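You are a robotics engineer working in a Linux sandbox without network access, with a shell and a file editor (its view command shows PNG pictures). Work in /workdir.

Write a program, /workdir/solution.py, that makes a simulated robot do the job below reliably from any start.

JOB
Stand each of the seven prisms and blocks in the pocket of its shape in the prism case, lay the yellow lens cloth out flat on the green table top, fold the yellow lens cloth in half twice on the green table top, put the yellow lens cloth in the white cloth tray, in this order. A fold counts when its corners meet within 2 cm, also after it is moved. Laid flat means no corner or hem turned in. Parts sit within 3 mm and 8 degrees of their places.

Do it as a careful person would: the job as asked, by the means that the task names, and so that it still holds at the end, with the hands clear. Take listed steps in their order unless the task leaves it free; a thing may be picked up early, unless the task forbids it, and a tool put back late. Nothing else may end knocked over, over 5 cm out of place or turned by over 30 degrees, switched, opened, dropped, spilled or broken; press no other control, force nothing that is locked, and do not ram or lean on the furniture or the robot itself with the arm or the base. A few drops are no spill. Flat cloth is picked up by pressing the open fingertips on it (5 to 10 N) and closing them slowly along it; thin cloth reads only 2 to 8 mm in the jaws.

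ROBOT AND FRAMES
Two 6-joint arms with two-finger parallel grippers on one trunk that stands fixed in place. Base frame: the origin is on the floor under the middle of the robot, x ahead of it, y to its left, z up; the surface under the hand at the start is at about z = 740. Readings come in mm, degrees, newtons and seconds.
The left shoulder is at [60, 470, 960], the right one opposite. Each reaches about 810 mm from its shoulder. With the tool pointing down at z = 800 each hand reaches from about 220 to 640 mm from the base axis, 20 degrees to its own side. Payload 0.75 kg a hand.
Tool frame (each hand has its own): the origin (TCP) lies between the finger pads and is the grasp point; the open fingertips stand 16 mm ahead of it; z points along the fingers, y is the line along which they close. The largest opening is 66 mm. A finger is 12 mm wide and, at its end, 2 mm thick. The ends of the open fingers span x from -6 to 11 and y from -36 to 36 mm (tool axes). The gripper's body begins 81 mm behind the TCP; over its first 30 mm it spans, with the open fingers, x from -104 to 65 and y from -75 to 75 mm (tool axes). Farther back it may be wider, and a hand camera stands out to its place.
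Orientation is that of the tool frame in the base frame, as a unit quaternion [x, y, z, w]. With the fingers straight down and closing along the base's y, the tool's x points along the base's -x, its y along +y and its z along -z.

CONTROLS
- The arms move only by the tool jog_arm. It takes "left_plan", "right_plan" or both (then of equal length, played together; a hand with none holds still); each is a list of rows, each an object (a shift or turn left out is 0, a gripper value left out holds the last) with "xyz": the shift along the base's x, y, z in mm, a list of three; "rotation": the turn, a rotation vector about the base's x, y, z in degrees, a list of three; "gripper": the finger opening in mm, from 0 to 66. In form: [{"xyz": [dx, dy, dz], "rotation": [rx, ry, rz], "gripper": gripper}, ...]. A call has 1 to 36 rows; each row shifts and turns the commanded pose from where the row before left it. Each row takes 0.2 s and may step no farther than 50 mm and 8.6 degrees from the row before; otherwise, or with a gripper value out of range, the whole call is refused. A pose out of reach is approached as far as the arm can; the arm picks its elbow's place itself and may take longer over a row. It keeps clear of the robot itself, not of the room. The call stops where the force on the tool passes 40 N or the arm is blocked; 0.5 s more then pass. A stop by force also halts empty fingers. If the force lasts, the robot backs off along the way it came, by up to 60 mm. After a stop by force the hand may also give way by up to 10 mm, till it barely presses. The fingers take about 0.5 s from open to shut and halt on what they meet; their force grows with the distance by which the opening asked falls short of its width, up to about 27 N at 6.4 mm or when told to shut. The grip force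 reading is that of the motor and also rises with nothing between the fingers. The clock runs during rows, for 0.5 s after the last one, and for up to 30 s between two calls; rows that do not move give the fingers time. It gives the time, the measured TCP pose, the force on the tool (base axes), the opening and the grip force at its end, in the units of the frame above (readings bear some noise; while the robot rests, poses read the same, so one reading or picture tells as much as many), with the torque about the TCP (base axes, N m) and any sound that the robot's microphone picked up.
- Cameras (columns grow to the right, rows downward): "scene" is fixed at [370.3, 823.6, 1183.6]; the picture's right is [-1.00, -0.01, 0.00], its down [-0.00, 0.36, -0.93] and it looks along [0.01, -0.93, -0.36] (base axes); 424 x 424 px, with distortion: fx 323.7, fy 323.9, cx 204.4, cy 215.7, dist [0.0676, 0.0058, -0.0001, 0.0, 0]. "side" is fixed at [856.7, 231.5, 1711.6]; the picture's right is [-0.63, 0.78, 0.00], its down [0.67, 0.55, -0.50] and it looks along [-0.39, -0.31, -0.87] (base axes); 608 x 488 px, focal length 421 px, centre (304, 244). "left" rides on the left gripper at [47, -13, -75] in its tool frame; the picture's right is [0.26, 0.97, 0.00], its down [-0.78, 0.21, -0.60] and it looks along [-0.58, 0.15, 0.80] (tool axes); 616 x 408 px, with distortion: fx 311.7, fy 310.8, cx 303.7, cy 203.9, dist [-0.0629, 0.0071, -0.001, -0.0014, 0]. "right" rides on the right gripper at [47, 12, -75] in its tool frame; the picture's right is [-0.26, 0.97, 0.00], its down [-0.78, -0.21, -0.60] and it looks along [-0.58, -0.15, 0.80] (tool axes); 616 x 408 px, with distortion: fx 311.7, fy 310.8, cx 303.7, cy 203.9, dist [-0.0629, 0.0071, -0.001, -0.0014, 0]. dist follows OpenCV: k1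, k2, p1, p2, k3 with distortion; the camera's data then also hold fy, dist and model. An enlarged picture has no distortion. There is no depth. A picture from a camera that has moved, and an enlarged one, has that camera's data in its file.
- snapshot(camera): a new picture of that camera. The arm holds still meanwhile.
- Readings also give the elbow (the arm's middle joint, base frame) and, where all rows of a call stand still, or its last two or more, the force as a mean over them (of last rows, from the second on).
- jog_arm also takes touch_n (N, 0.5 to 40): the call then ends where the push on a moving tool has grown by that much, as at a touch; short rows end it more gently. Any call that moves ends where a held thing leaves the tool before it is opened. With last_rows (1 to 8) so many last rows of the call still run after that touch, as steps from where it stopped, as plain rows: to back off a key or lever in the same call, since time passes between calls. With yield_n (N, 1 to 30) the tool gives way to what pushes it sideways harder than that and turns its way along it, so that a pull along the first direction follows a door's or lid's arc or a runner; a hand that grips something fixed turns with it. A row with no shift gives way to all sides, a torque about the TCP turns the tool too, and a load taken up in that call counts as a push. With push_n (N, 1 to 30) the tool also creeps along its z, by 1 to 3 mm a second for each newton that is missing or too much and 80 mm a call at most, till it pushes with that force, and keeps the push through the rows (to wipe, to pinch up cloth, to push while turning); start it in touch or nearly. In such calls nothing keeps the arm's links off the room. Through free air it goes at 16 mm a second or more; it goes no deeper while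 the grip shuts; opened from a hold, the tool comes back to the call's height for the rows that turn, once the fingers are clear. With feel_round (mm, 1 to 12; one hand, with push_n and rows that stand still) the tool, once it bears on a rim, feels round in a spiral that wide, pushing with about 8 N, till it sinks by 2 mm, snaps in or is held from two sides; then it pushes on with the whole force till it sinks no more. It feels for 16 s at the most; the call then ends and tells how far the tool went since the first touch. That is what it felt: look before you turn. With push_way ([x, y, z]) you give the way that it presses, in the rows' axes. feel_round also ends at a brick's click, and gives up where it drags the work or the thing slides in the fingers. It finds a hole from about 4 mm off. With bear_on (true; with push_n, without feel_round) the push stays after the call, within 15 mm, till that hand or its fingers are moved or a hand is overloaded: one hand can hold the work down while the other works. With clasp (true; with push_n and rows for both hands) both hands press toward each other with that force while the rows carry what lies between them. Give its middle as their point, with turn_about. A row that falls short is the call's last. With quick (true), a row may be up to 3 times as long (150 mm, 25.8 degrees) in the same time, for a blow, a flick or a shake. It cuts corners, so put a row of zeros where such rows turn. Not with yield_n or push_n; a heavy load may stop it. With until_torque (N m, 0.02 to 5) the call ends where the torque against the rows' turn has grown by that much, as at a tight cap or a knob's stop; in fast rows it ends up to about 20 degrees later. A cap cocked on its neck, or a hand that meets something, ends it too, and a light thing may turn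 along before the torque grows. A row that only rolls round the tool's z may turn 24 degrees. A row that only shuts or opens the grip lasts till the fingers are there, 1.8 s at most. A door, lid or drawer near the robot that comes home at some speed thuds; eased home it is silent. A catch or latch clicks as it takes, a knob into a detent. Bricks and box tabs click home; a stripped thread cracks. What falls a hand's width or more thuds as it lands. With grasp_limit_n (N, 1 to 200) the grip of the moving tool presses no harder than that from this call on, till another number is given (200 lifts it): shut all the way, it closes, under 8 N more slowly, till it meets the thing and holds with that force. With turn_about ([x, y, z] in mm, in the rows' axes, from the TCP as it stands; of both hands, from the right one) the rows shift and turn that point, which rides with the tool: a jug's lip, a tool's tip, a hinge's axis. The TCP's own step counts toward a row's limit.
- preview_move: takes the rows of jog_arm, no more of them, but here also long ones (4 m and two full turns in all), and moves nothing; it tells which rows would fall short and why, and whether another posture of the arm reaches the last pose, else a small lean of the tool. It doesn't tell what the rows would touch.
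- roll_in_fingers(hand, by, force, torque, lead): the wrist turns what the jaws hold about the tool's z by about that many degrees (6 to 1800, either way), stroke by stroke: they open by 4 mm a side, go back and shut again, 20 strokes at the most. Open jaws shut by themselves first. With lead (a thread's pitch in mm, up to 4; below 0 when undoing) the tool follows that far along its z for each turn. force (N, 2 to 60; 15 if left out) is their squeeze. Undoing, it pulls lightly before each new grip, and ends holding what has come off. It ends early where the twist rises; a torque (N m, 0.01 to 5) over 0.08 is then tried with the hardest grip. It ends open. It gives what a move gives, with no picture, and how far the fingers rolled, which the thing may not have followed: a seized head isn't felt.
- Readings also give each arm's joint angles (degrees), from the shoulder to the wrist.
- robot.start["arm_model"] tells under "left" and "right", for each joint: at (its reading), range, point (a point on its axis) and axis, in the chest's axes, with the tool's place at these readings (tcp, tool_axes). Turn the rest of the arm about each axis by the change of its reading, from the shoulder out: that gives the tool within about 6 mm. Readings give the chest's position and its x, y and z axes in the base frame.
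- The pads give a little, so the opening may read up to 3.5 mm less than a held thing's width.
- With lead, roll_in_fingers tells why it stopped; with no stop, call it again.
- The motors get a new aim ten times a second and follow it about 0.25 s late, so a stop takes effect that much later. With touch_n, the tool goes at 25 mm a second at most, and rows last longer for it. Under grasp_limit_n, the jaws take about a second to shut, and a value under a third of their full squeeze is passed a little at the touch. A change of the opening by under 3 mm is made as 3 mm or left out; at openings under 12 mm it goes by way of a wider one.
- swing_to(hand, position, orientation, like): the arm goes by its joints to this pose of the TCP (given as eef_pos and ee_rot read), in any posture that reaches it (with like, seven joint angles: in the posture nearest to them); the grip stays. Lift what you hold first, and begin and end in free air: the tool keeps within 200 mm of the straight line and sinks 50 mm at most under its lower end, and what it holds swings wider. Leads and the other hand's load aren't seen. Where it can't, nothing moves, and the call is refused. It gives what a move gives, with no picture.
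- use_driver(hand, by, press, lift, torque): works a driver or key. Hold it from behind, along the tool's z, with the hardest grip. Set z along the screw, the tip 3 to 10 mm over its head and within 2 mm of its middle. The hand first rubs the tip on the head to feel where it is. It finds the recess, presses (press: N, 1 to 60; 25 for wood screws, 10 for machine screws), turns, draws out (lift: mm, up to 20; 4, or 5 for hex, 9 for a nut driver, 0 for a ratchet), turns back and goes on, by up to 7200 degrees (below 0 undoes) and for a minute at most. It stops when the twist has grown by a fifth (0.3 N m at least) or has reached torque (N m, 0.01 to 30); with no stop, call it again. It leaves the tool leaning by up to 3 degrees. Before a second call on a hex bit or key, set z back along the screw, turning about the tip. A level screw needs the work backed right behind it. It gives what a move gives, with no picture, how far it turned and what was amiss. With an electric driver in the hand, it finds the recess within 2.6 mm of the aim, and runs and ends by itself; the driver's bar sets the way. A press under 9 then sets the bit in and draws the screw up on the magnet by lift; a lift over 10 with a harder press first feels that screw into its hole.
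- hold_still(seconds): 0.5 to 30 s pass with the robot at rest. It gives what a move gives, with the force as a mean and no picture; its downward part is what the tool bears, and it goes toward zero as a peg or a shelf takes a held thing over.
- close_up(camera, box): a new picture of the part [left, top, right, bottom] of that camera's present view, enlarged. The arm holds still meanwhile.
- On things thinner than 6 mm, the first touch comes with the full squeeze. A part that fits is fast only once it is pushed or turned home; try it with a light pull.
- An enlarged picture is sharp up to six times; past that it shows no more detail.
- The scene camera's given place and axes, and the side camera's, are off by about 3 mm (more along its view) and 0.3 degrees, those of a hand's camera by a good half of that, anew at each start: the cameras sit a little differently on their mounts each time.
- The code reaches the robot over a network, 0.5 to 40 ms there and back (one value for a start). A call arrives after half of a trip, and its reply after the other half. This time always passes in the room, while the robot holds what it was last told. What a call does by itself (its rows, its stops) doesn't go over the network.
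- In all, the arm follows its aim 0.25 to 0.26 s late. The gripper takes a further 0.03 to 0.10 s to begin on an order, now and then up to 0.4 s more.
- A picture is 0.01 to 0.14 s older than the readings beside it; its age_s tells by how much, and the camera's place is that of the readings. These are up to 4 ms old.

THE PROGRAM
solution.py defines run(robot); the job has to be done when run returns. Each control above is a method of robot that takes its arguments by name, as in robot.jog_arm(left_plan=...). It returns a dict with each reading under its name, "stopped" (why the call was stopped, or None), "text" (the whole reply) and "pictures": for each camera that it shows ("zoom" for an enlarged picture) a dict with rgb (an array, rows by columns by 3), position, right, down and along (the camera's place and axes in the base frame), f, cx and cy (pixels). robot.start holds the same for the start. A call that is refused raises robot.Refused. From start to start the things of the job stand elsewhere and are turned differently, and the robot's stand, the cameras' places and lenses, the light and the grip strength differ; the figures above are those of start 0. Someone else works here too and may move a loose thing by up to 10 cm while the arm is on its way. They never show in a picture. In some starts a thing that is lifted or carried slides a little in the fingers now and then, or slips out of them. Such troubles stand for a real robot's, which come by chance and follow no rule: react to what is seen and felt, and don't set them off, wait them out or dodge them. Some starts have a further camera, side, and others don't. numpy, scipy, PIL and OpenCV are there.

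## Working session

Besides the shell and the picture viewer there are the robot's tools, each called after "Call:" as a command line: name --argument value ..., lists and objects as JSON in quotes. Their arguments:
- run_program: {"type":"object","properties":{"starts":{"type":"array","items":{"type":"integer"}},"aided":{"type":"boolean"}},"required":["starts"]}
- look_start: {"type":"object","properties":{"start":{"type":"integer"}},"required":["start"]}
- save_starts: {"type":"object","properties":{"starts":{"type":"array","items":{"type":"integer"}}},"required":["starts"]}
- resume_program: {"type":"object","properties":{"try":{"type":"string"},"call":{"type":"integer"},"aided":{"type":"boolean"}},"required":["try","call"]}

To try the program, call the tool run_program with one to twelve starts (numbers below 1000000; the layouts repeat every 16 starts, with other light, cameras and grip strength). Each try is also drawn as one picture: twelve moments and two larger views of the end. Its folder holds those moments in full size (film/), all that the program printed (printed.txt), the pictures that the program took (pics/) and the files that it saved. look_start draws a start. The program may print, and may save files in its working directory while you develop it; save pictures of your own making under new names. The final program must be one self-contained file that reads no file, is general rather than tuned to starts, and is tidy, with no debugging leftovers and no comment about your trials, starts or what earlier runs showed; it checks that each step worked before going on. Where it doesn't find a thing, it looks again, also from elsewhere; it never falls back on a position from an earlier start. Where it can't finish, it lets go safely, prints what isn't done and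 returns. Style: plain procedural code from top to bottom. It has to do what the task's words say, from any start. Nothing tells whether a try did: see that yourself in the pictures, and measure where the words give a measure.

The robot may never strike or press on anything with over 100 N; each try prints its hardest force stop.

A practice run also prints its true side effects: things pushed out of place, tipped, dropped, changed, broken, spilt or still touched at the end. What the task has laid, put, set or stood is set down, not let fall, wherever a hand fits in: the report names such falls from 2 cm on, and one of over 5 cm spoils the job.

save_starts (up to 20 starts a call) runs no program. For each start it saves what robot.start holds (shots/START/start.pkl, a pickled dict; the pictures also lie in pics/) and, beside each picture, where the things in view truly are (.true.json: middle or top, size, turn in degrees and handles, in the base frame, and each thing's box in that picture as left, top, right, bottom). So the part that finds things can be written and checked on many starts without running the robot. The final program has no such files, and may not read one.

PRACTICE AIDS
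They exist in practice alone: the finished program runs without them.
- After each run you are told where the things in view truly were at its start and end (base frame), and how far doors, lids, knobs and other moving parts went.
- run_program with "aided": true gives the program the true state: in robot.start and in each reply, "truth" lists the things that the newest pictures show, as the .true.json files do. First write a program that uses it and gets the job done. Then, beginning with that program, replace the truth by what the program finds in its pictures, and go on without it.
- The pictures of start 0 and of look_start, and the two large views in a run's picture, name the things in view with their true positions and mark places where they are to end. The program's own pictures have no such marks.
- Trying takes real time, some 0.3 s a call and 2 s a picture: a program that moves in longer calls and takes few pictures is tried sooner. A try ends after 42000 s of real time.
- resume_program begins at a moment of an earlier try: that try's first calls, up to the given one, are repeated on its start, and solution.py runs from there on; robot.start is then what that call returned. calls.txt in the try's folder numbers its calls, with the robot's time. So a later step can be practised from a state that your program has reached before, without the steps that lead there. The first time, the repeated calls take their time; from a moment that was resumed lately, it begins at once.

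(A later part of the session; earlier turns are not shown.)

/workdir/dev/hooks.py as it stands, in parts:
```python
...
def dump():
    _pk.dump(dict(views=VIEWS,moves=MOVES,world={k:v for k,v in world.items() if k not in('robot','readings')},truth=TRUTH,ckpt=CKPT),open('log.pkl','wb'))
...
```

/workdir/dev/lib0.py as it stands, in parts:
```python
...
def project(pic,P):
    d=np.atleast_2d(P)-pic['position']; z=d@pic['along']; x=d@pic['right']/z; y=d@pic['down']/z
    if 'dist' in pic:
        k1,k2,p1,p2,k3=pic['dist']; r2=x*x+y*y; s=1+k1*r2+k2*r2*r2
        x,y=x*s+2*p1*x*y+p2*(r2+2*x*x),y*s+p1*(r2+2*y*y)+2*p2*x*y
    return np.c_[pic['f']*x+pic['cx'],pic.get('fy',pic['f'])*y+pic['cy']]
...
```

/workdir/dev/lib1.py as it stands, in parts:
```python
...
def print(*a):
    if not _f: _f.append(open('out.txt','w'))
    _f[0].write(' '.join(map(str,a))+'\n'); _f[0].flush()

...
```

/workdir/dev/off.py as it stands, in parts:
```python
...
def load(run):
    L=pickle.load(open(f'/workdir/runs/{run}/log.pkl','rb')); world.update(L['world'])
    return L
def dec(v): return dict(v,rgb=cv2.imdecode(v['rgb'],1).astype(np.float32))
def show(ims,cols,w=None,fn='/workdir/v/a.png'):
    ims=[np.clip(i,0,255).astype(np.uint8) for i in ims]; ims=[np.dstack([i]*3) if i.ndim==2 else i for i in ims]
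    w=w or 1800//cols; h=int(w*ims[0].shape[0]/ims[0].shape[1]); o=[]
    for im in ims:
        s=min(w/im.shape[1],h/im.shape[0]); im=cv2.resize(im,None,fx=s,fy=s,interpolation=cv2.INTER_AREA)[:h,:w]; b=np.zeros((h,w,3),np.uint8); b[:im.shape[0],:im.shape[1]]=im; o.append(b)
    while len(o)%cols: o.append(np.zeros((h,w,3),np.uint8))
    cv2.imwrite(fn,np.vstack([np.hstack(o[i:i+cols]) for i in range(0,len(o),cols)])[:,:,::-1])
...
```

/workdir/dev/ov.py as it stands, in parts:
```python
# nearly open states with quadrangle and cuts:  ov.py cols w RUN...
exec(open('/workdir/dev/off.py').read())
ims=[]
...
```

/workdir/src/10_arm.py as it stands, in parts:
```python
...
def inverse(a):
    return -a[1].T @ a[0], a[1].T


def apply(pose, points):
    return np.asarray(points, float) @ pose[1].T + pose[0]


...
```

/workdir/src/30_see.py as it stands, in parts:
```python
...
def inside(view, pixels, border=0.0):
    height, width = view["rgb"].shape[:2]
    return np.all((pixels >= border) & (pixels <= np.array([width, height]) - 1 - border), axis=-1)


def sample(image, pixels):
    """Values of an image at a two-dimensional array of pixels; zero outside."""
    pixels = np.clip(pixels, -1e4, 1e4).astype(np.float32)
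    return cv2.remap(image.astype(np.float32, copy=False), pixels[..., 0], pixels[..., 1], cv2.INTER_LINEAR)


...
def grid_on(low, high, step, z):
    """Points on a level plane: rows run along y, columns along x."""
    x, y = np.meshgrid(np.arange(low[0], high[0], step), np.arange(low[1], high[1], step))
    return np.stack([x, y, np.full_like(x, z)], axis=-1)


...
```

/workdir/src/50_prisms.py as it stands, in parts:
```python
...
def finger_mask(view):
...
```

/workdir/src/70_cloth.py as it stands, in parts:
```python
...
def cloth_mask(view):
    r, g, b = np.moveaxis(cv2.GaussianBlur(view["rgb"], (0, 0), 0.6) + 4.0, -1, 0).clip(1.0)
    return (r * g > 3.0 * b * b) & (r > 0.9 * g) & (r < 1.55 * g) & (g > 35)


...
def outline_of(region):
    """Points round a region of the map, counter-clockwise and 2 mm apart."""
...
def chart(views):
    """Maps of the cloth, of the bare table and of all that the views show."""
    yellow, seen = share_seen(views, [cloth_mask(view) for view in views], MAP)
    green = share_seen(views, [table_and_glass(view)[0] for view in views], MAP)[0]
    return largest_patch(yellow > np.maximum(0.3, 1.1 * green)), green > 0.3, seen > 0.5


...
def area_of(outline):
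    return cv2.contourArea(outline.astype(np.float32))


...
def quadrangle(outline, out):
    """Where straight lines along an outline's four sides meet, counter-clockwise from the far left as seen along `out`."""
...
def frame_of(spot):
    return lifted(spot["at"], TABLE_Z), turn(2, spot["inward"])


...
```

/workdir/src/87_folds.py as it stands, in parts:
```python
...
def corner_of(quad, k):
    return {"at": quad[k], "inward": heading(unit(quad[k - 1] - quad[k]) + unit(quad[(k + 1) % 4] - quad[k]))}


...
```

View /workdir/v/a.png

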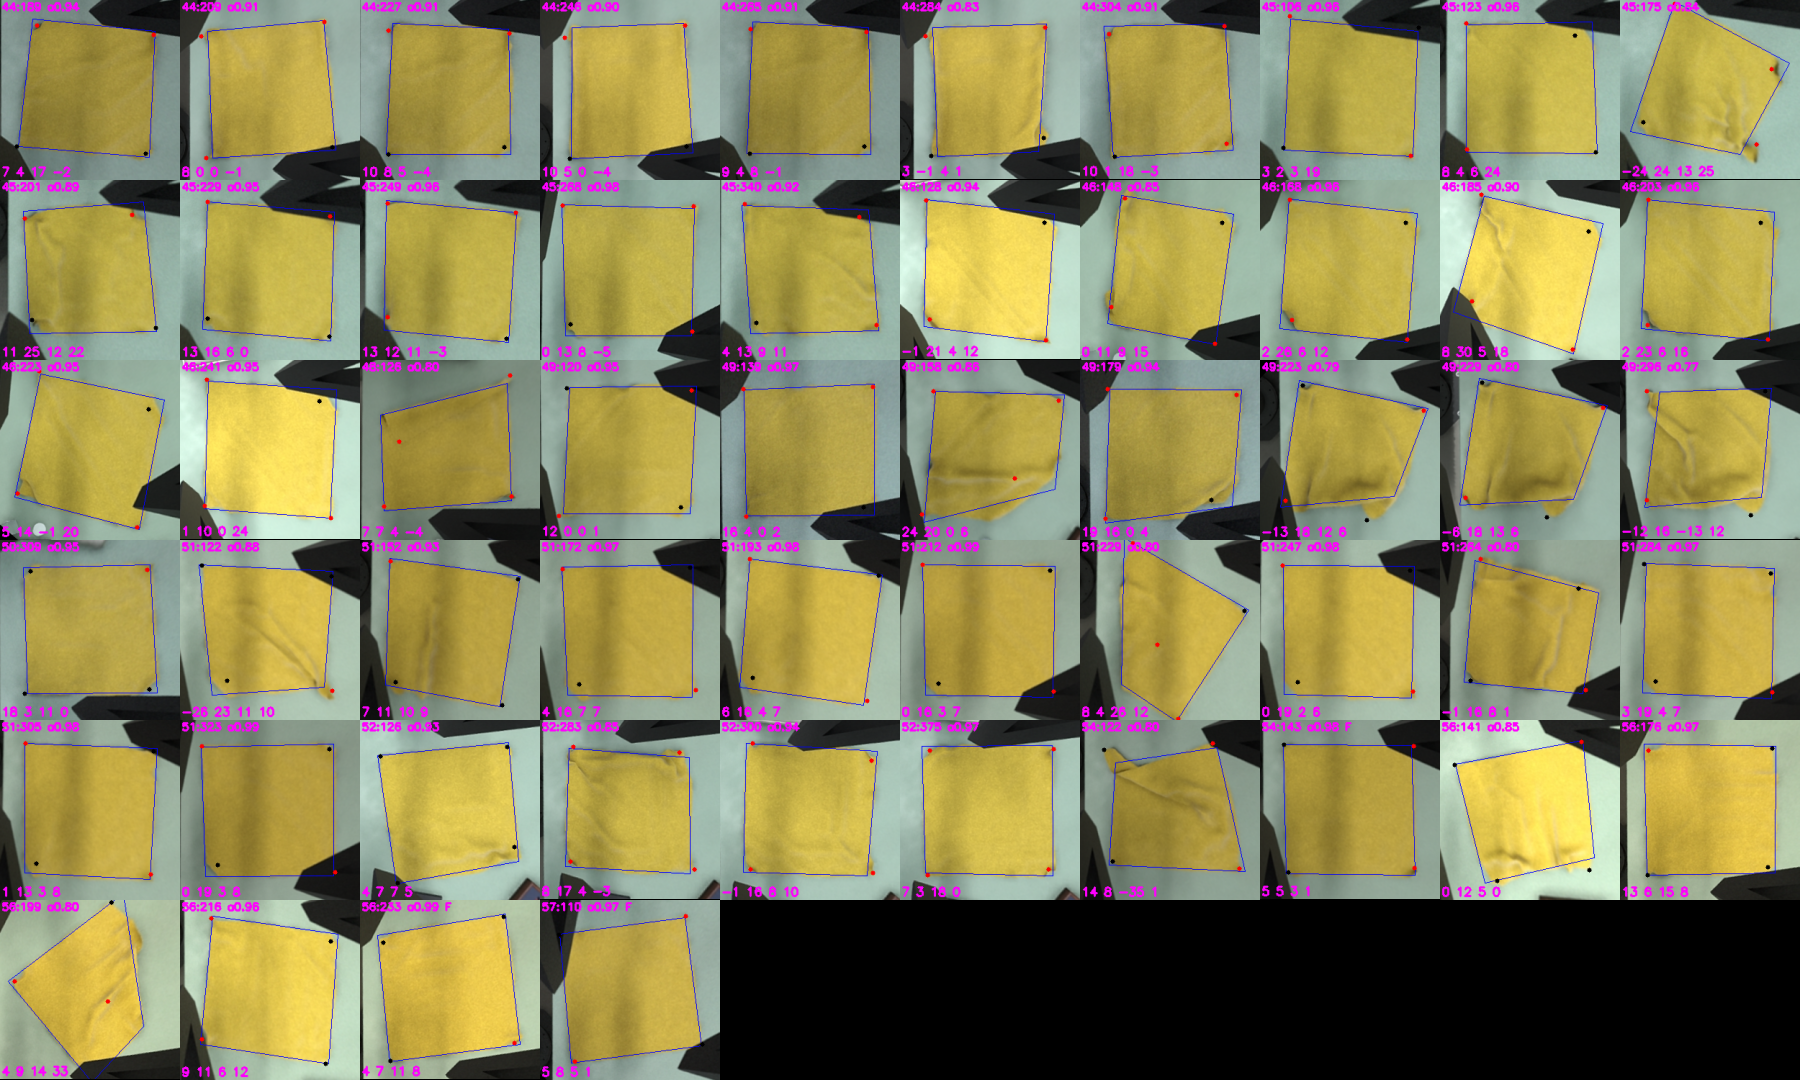

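```bash
cd /workdir && cat > /tmp/t1.py <<'E'
exec(open('/workdir/dev/off.py').read())
import os
S=[]
for run in [r for r in sorted(os.listdir('runs')) if r[:3]=='077']:
    L=load(run); groups=[]
    for v in L['views']:
        if v['tag']=='watch':
            if groups and v['n']-groups[-1][-1]['n']<=2: groups[-1].append(v)
            else: groups.append([v])
    for g in groups:
        V=[dec(v) for v in g]; cloth=chart(V)[0]
        if not cloth.any(): continue
        o=outline_of(cloth); a=area_of(o)/290**2
        if a<0.9: continue
        q=quadrangle(o,0.); T=np.array(g[-1]['truth']['yellow lens cloth']['own_corners'])
        for k in range(4):
            c=corner_of(q,k); fr=frame_of(c); G=apply(fr,grid_on((-25,-60),(75,60),1.,1.5))
            ims=[]
            for d in V:
                px=project(d,G); ims.append((sample(d['rgb'],px),inside(d,px)&(sample(finger_mask(d),px)<.5),sample(cloth_mask(d),px),apply(inverse(fr),d['pose'][0])))
            t=apply(inverse(fr),T); t=t[np.linalg.norm(t[:,:2],axis=1).argmin()]
            S.append(dict(id='%s:%d:%d'%(run[9:],g[-1]['n'],k),o=apply(inverse(fr),np.c_[o,o[:,0]*0+740])[:,:2],t=t,ims=ims))
pickle.dump(S,open('/tmp/S.pkl','wb'))
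E
python3 /tmp/t1.py; cat > /tmp/t2.py <<'E'
exec(open('/workdir/dev/off.py').read())
S=pickle.load(open('/tmp/S.pkl','rb')); R=[]
for s in S:
    o=s['o']; cut=o[:,0].min(); near=np.linalg.norm(o,axis=1).min()
    u=o@np.array([[1,1],[1,-1]]).T/2**.5
    a=np.median(u[(u[:,1]>35)&(u[:,1]<85)&(u[:,0]<30),0]); b=np.median(u[(u[:,0]>35)&(u[:,0]<85)&(u[:,1]<30),1])
    loc=-cv2.pointPolygonTest(u.astype(np.float32),(float(a),float(b)),True)
    w=[np.ptp(o[o[:,0]<cut+d,1])-2*d for d in (5,9)]
    s['m']=(s['t'][0]-cut,s['t'][2],cut,near,loc,*w); R.append(s['m'])
S.sort(key=lambda s:s['m'][0]); ims=[]
for s in S[::-1][:112]:
    im,ok,_,_=max(s['ims'],key=lambda i:i[1].mean()-1e-4*np.linalg.norm(i[3][:2])); im=cv2.resize((im*200/np.percentile(im[...,0],90)).clip(0,255).astype(np.uint8)[10:110],None,fx=2,fy=2)
    cv2.circle(im,(int(2*(s['t'][0]+25)),int(2*(s['t'][1]+50))),3,(255,0,0) if s['t'][2]>1.5 else (0,0,0),-1)
    cv2.putText(im,'%d %d %d'%(s['m'][2],s['m'][4],s['m'][6]),(2,22),0,.8,(255,0,255),2); cv2.putText(im,'z%d'%s['t'][2],(2,192),0,.8,(0,0,255),2); ims.append(im)
show(ims,14,128)
R=np.array(R); bad=R[:,0]>8; good=R[:,0]<2
for i,n in enumerate(['cut','near','loc','w5','w9'],2): print(n,np.percentile(R[bad,i],[0,5,25,50]),np.percentile(R[good&(R[:,1]<12),i],[50,75,90,100]))
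E
python3 /tmp/t2.py
```

```text
cut [-4.3  -1.99  9.36 12.41] [ 6.02  8.69 13.71 19.07]
near [ 1.34  2.   11.33 14.65] [ 6.32  9.28 13.76 21.86]
loc [-2.66 -0.28 10.85 16.54] [ 4.69  7.36 11.12 23.25]
w5 [-1.49 -0.07  2.48 21.27] [ 5.09  8.48 11.35 29.53]
w9 [-4.24 -2.37 14.5  28.32] [ 5.65  9.65 18.95 39.01]
```

View /workdir/v/a.png

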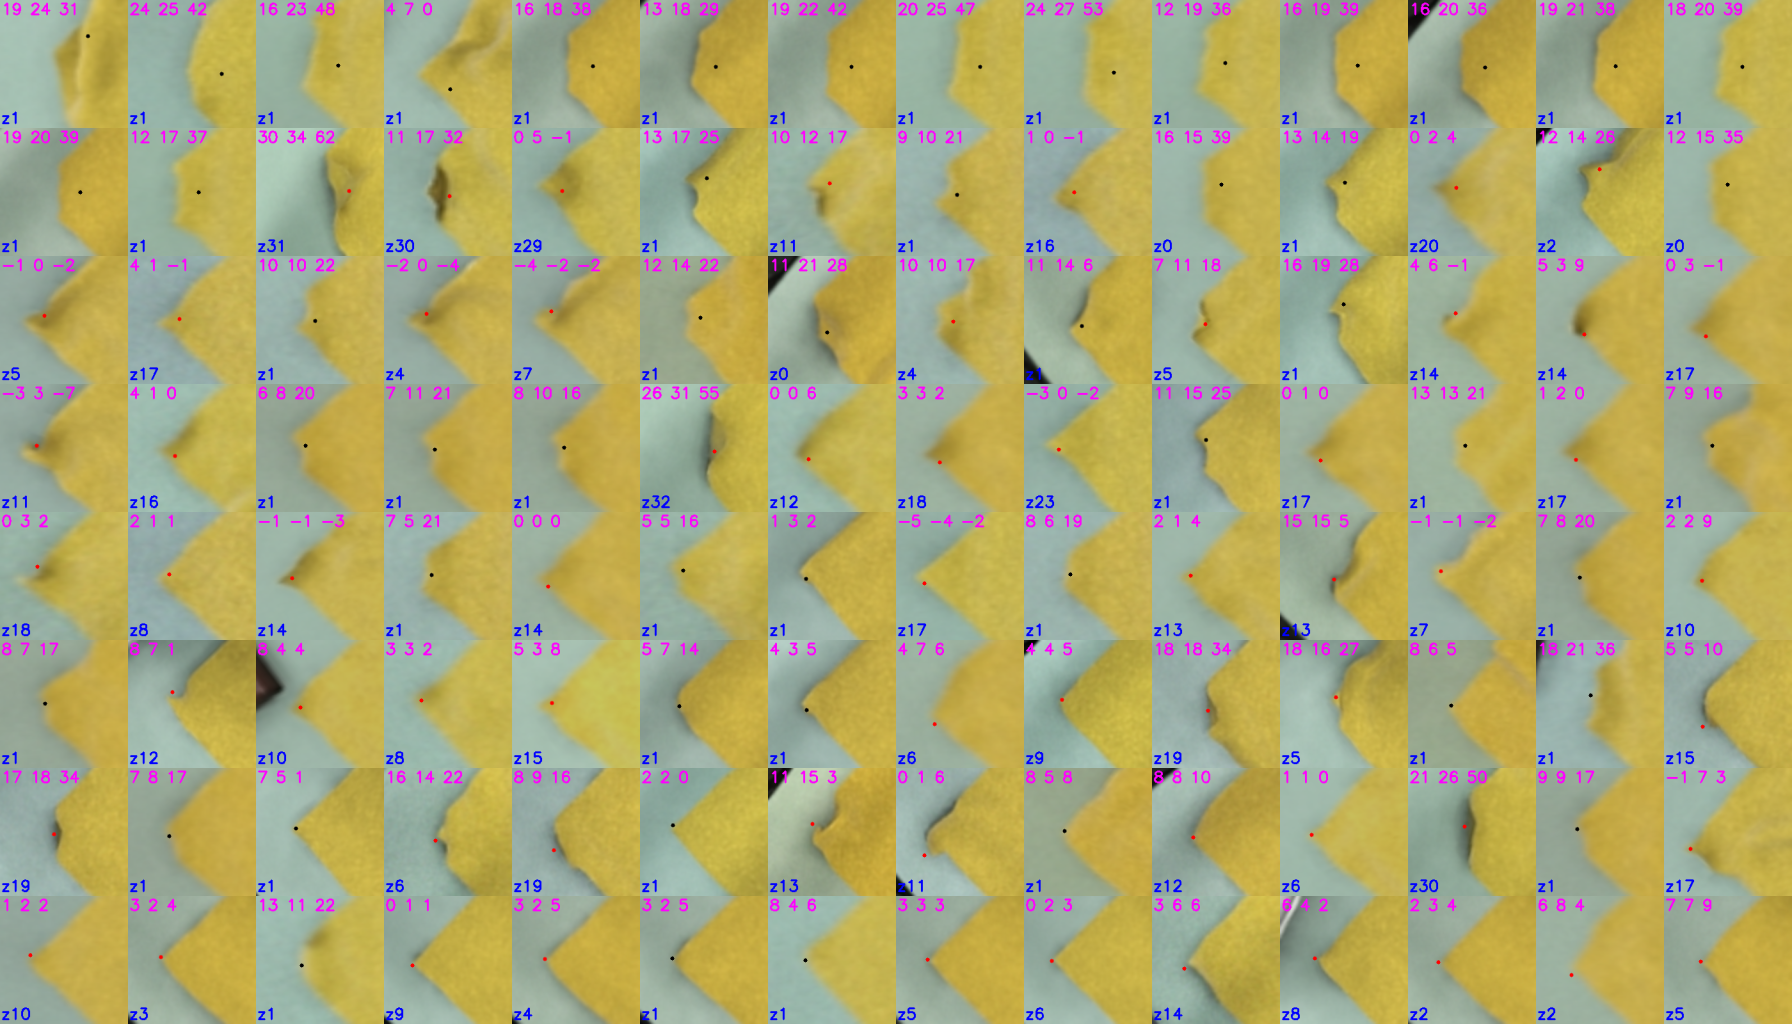

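```bash
cd /workdir && grep -E "place|SEE|PINCH|NO PLAN|lay_down|STOP" runs/077_start44/out.txt | sed -E 's/\.0+\b//g; s/\], \[/|/g' | cut -c1-190 | sed -n '1p;22,44p'; grep -h " place " runs/077_*/out.txt | cut -c1-100; grep -h "NO PLAN" runs/077_*/out.txt | cut -c1-130 | awk 'NR%2'
```

```text
[41 68s] place [358. -60. 740.] [420.   0. 740.] 0 tray [ 364. -244.  743.] 6
[161 323s] PINCH l nip 9 off 15 lean 15 ang 195 r 570 k1 d98 z0 open 6 touch [29.  2.] pin [33.  0.]
[161 323s] PINCH r nip 9 off 30 lean 15 ang 79 r 516 k2 d12 z7 open 1.90 touch [24.  5.] pin [26.  6.]
[165 337s] lay_down () -> 255.13 open 5.3 1.9
[170 344s] SEE area 0.59 [ 65. 305. 273. 280.] 28.21 ([[301, 169, 741|321, 41, 741|284, -153, 744|513, -4, 741]], 0.65, 767)
[178 356s] PINCH l nip 9 off 30 lean 30 ang 116 r 657 k3 d2 z0 open 1.70 touch [19. 12.] pin [ 8. 10.]
[178 356s] PINCH r nip 9 off 0 lean 0 ang 77 r 390 k2 d5 z3 open 1.90 touch [28. -1.] pin [31. -2.]
[184 372s] lay_down () -> 239.82 open 1.7 1.9
[189 378s] SEE area 0.88 [287. 276. 257. 272.] 16.46 ([[266, 123, 741|311, -145, 759|570, -124, 744|552, 139, 741]], 0.94, 759)
[197 390s] PINCH l nip 9 off 45 lean 0 ang 93 r 404 k0 d6 z0 open 2.20 touch [23. 12.] pin [24.  7.]
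[197 390s] PINCH r nip 9 off 45 lean 0 ang 143 r 414 k1 d23 z18 open 1.50 touch [23. 11.] pin [25.  7.]
[204 408s] lay_down () -> 264.15 open 2 1.5
[209 415s] SEE area 0.85 [277. 274. 266. 277.] 13.32 ([[267, 140, 751|257, -129, 751|530, -162, 747|547, 117, 741]], 0.91, 755)
[217 427s] PINCH l nip 9 off 0 lean 15 ang 119 r 609 k3 d8 z0 open 2 touch [23.  4.] pin [15. 10.]
[217 427s] PINCH r nip 9 off 0 lean 15 ang 79 r 562 k2 d2 z6 open 1.70 touch [24. -5.] pin [ 19. -13.]
[222 442s] lay_down () -> 235.27 open 1.9 1.7
[227 448s] SEE area 0.85 [267. 285. 256. 269.] 16.24 ([[294, 143, 741|293, -133, 755|562, -127, 747|551, 127, 741]], 0.91, 757)
[235 460s] PINCH l nip 9 off 45 lean 0 ang 106 r 404 k0 d4 z0 open 1.50 touch [23. 12.] pin [27. 10.]
[235 460s] PINCH r nip 9 off -30 lean 0 ang 102 r 411 k1 d21 z14 open 1.90 touch [25. -8.] pin [27. -6.]
[241 477s] lay_down () -> 263.28 open 1.5 1.9
[246 484s] SEE area 0.84 [267. 284. 256. 277.] 14.80 ([[269, 142, 741|258, -126, 743|525, -154, 749|529, 115, 741]], 0.9, 754)
[254 496s] PINCH l nip 9 off 0 lean 15 ang 125 r 596 k3 d9 z0 open 1.90 touch [26.  5.] pin [15. 10.]
[254 496s] PINCH r nip 9 off 0 lean 15 ang 75 r 562 k2 d0 z8 open 1.90 touch [25. -2.] pin [17. -9.]
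[260 512s] lay_down () -> 238.68 open 1.7 1.9
[41 68s] place [358. -60. 740.] [420.   0. 740.] 0.00 tray [ 364. -244.  743.] 6.00
[41 65s] place [358. -60. 740.] [420.   0. 740.] 0.00 tray [ 368. -214.  743.] 6.00
[46 81s] place [358. -80. 740.] [ 450. -105.  740.] 5.00 tray [ 340. -386.  743.] -10.50
[45 71s] place [ 358. -140.  740.] [ 420. -180.  740.] 0.00 tray [ 390. -426.  743.] -6.00
[45 72s] place [ 358. -140.  740.] [ 410. -190.  740.] 0.00 tray [ 378. -448.  743.] 6.00
[41 63s] place [358. -60. 740.] [420.   0. 740.] 0.00 tray [ 382. -246.  743.] -18.00
[45 74s] place [ 358. -100.  740.] [ 420. -170.  740.] 0.00 tray [ 372. -390.  743.] 10.50
[41 63s] place [358. -60. 740.] [420.   0. 740.] 0.00 tray [ 384. -160.  743.] -13.50
[46 79s] place [ 358. -110.  740.] [ 420. -120.  740.] 0.00 tray [ 378. -420.  743.] 6.00
[41 66s] place [358. -60. 740.] [420.   0. 740.] 0.00 tray [ 378. -208.  743.] 13.50
[41 64s] place [358. -60. 740.] [420.   0. 740.] 0.00 tray [ 394. -222.  743.] -13.50
[41 65s] place [358. -60. 740.] [420.   0. 740.] 0.00 tray [ 388. -144.  743.] 18.00
[138 255s] NO PLAN ([665.2, 150.0, 1083.0], [631.6, 150.0, 1035.4], [561.6, 150.0, 993.4], [458.0, 150.0, 901.0], [360.0, 150.0, 8
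[352 658s] NO PLAN ([665.2, 118.4, 1083.0], [631.6, 118.4, 1035.4], [561.6, 118.4, 993.4], [458.0, 118.4, 901.0], [360.0, 118.4, 8
[145 271s] NO PLAN ([665.2, -87.5, 1083.0], [631.6, -87.5, 1035.4], [561.6, -87.5, 993.4], [458.0, -87.5, 901.0], [360.0, -87.5, 8
[210 408s] NO PLAN ([665.2, -67.8, 1083.0], [631.6, -67.8, 1035.4], [561.6, -67.8, 993.4], [458.0, -67.8, 901.0], [360.0, -67.8, 8
[309 573s] NO PLAN ([665.2, -61.6, 1083.0], [631.6, -61.6, 1035.4], [561.6, -61.6, 993.4], [458.0, -61.6, 901.0], [360.0, -61.6, 8
[388 725s] NO PLAN ([665.2, -62.4, 1083.0], [631.6, -62.4, 1035.4], [561.6, -62.4, 993.4], [458.0, -62.4, 901.0], [360.0, -62.4, 8
[145 259s] NO PLAN ([478.6, -65.4, 797.1], [478.6, -65.4, 915.6], [451.3, -83.5, 1025.4], [396.6, -119.6, 1135.1], [287.1, -192.0,
[145 259s] NO PLAN ([478.6, -65.4, 797.1], [478.6, -65.4, 915.6], [451.3, -89.5, 1025.4], [396.6, -137.8, 1135.1], [287.1, -234.3,
[145 259s] NO PLAN ([478.6, -65.4, 797.1], [478.6, -65.4, 915.6], [497.1, -54.2, 1025.4], [534.0, -31.9, 1135.1], [607.9, 12.7, 11
[171 311s] NO PLAN ([205.0, -99.1, 1083.0], [205.0, -99.1, 1035.4], [268.4, -99.1, 993.4], [372.0, -99.1, 901.0], [470.0, -99.1, 8
[174 317s] NO PLAN ([357.1, -97.8, 797.1], [357.1, -97.8, 915.6], [390.7, -83.4, 1025.4], [458.0, -54.6, 1135.1], [592.4, 3.0, 117
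[174 317s] NO PLAN ([357.1, -97.8, 797.1], [357.1, -97.8, 915.6], [389.1, -77.4, 1025.4], [453.0, -36.5, 1135.1], [580.9, 45.4, 11
[174 317s] NO PLAN ([357.1, -97.8, 797.1], [357.1, -97.8, 915.6], [374.0, -72.7, 1025.4], [407.8, -22.5, 1135.1], [475.5, 77.9, 11
[256 456s] NO PLAN ([482.1, -66.1, 797.1], [482.1, -66.1, 915.6], [454.4, -84.1, 1025.4], [399.0, -120.1, 1135.1], [288.1, -192.2,
[256 456s] NO PLAN ([482.1, -66.1, 797.1], [482.1, -66.1, 915.6], [454.4, -90.2, 1025.4], [399.0, -138.3, 1135.1], [288.1, -234.6,
[276 499s] NO PLAN ([205.0, -88.2, 1083.0], [205.0, -88.2, 1035.4], [268.4, -88.2, 993.4], [372.0, -88.2, 901.0], [470.0, -88.2, 8
[279 504s] NO PLAN ([346.7, -95.2, 797.1], [346.7, -95.2, 915.6], [381.3, -81.0, 1025.4], [450.6, -52.8, 1135.1], [589.3, 3.8, 117
[279 504s] NO PLAN ([346.7, -95.2, 797.1], [346.7, -95.2, 915.6], [379.7, -75.0, 1025.4], [445.7, -34.6, 1135.1], [577.7, 46.2, 11
[279 504s] NO PLAN ([346.7, -95.2, 797.1], [346.7, -95.2, 915.6], [364.6, -70.3, 1025.4], [400.5, -20.6, 1135.1], [472.3, 78.7, 11
[359 642s] NO PLAN ([655.2, -69.1, 1083.0], [621.6, -69.1, 1035.4], [551.6, -69.1, 993.4], [448.0, -69.1, 901.0], [350.0, -69.1, 8
[362 648s] NO PLAN ([480.8, -74.9, 797.1], [480.8, -74.9, 915.6], [502.0, -62.8, 1025.4], [544.5, -38.6, 1135.1], [629.5, 9.9, 117
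[362 648s] NO PLAN ([480.8, -74.9, 797.1], [480.8, -74.9, 915.6], [500.4, -56.7, 1025.4], [539.6, -20.4, 1135.1], [618.0, 52.3, 11
[362 648s] NO PLAN ([480.8, -74.9, 797.1], [480.8, -74.9, 915.6], [485.3, -52.1, 1025.4], [494.4, -6.5, 1135.1], [512.6, 84.8, 117
[193 355s] NO PLAN ([665.2, 130.1, 1083.0], [631.6, 130.1, 1035.4], [561.6, 130.1, 993.4], [458.0, 130.1, 901.0], [360.0, 130.1, 8
[139 257s] NO PLAN ([665.2, -24.6, 1083.0], [631.6, -24.6, 1035.4], [561.6, -24.6, 993.4], [458.0, -24.6, 901.0], [360.0, -24.6, 8
[259 468s] NO PLAN ([665.2, -52.1, 1083.0], [631.6, -52.1, 1035.4], [561.6, -52.1, 993.4], [458.0, -52.1, 901.0], [360.0, -52.1, 8
[341 632s] NO PLAN ([665.2, -59.6, 1083.0], [631.6, -59.6, 1035.4], [561.6, -59.6, 993.4], [458.0, -59.6, 901.0], [360.0, -59.6, 8
[316 621s] NO PLAN ([665.2, -25.7, 1083.0], [631.6, -25.7, 1035.4], [561.6, -25.7, 993.4], [458.0, -25.7, 901.0], [360.0, -25.7, 8
```

```bash
cd /workdir && python3 - <<'E'
import re,glob,numpy as np
for f in sorted(glob.glob('runs/077_*/out.txt')):
    R=[]
    for l in open(f):
        m=re.search(r'SEE area ([\d.]+) .*\((\[\[.*\]\]), ([\d.]+), ([\d.]+)\)',l)
        if m:
            T=np.array(eval(m[2])); R.append((float(m[1]),float(m[3]),np.linalg.norm(T-np.roll(T,1,0),axis=1).max(),float(m[4])))
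    R=np.array(R); g=R[:,0]>.6
    print(f[5:16],'side by area',np.round(np.median(np.sqrt(R[g,0]*9e4/R[g,1]))) if g.any() else None,'max hem',R[:,2].max().round(),'open',R[:,1].tolist())
E
grep -h -m1 -o '"name": "yellow lens cloth".*' shots/0/pics/000_side.true.json | head -3; python3 -c "
import json
for n in range(16):
    t=[t for t in json.load(open(f'/workdir/shots/{n}/pics/000_side.true.json'))['things'] if t['name']=='yellow lens cloth'] if __import__('os').path.exists(f'/workdir/shots/{n}/pics/000_side.true.json') else None
    if n<2: print(t)"
```

```text
077_start44 side by area 290.0 max hem 290.0 open [0.22, 0.44, 0.46, 0.43, 0.58, 0.73, 0.65, 0.94, 0.91, 0.91, 0.9, 0.9, 0.83, 0.91]
077_start45 side by area 290.0 max hem 293.0 open [0.22, 0.37, 0.56, 0.97, 0.97, 0.41, 0.84, 0.89, 0.94, 0.96, 0.97, 0.34, 0.75, 0.92]
077_start46 side by area 290.0 max hem 288.0 open [0.19, 0.34, 0.34, 0.44, 0.93, 0.85, 0.95, 0.9, 0.94, 0.95, 0.95, 0.41, 0.54, 0.54]
077_start47 side by area 294.0 max hem 290.0 open [0.2, 0.39, 0.37, 0.72, 0.47, 0.43, 0.25, 0.62, 0.21, 0.2, 0.35, 0.46, 0.31, 0.6]
077_start48 side by area 293.0 max hem 287.0 open [0.2, 0.36, 0.62, 0.8, 0.2, 0.21, 0.31, 0.64, 0.46, 0.22, 0.56, 0.38, 0.22, 0.38]
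077_start49 side by area 291.0 max hem 290.0 open [0.23, 0.44, 0.44, 0.7, 0.94, 0.97, 0.85, 0.93, 0.62, 0.8, 0.8, 0.61, 0.61, 0.8]
077_start50 side by area 291.0 max hem 293.0 open [0.22, 0.39, 0.66, 0.4, 0.35, 0.65, 0.36, 0.57, 0.57, 0.4, 0.65, 0.94, 0.61, 0.34]
077_start51 side by area 294.0 max hem 289.0 open [0.24, 0.47, 0.4, 0.87, 0.93, 0.94, 0.97, 0.96, 0.8, 0.95, 0.79, 0.94, 0.96, 0.97]
077_start52 side by area 291.0 max hem 284.0 open [0.22, 0.4, 0.61, 0.92, 0.4, 0.57, 0.46, 0.34, 0.69, 0.85, 0.93, 0.39, 0.77, 0.96]
077_start54 side by area 290.0 max hem 289.0 open [0.22, 0.4, 0.52, 0.8, 0.98, 0.51, 0.5, 0.24, 0.25, 0.26]
077_start56 side by area 292.0 max hem 288.0 open [0.19, 0.44, 0.4, 0.41, 0.85, 0.95, 0.77, 0.94, 0.97, 0.51, 0.5, 0.25, 0.26, 0.26]
077_start57 side by area 290.0 max hem 288.0 open [0.2, 0.35, 0.68, 0.97, 0.5, 0.5, 0.32]
"name": "yellow lens cloth", "centre": [595.0, -417.0, 765.0], "corners": [[601.0, -554.0, 741.0], [651.0, -344.0, 792.0], [612.0, -315.0, 752.0], [536.0, -534.0, 741.0]], "top_z": 808.0, "own_corners": [[605.0, -319.0, 741.0], [604.0, -424.0, 740.0], [601.0, -554.0, 741.0], [546.0, -415.0, 761.0]], "lies_open": 0.2, "box": [145, 187, 202, 253]}, {"name": "green table top", "top": [635.0, 150.0, 740.0], "size": [2150.0, 810.0], "yaw": -90.0}, {"name": "white cloth tray inside", "top": [376.0, -453.0, 743.0], "size": [200.0, 200.0], "yaw": -86.0}, {"name": "black pad", "centre": [335.0, 200.0, 743.0], "size": [250.0, 125.0, 6.0], "yaw": -90.0, "tilt": 0, "foot_top_z": [740.0, 746.0], "box": [370, 244, 483, 338]}, {"name": "white cloth tray", "centre": [376.0, -453.0, 752.0], "size": [210.0, 210.0, 25.0], "yaw": -86.0, "tilt": 0, "foot_top_z": [740.0, 765.0], "box": [175, 128, 275, 208]}]}
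[{'name': 'yellow lens cloth', 'centre': [595.0, -417.0, 765.0], 'corners': [[601.0, -554.0, 741.0], [651.0, -344.0, 792.0], [612.0, -315.0, 752.0], [536.0, -534.0, 741.0]], 'top_z': 808.0, 'own_corners': [[605.0, -319.0, 741.0], [604.0, -424.0, 740.0], [601.0, -554.0, 741.0], [546.0, -415.0, 761.0]], 'lies_open': 0.2, 'box': [145, 187, 202, 253]}]
[{'name': 'yellow lens cloth', 'centre': [562.0, -253.0, 755.0], 'corners': [[535.0, -383.0, 741.0], [619.0, -382.0, 741.0], [604.0, -168.0, 763.0], [556.0, -166.0, 753.0]], 'top_z': 793.0, 'own_corners': [[566.0, -176.0, 741.0], [595.0, -231.0, 742.0], [619.0, -382.0, 741.0], [512.0, -257.0, 745.0]], 'lies_open': 0.23, 'box': [143, 155, 201, 211]}]
```

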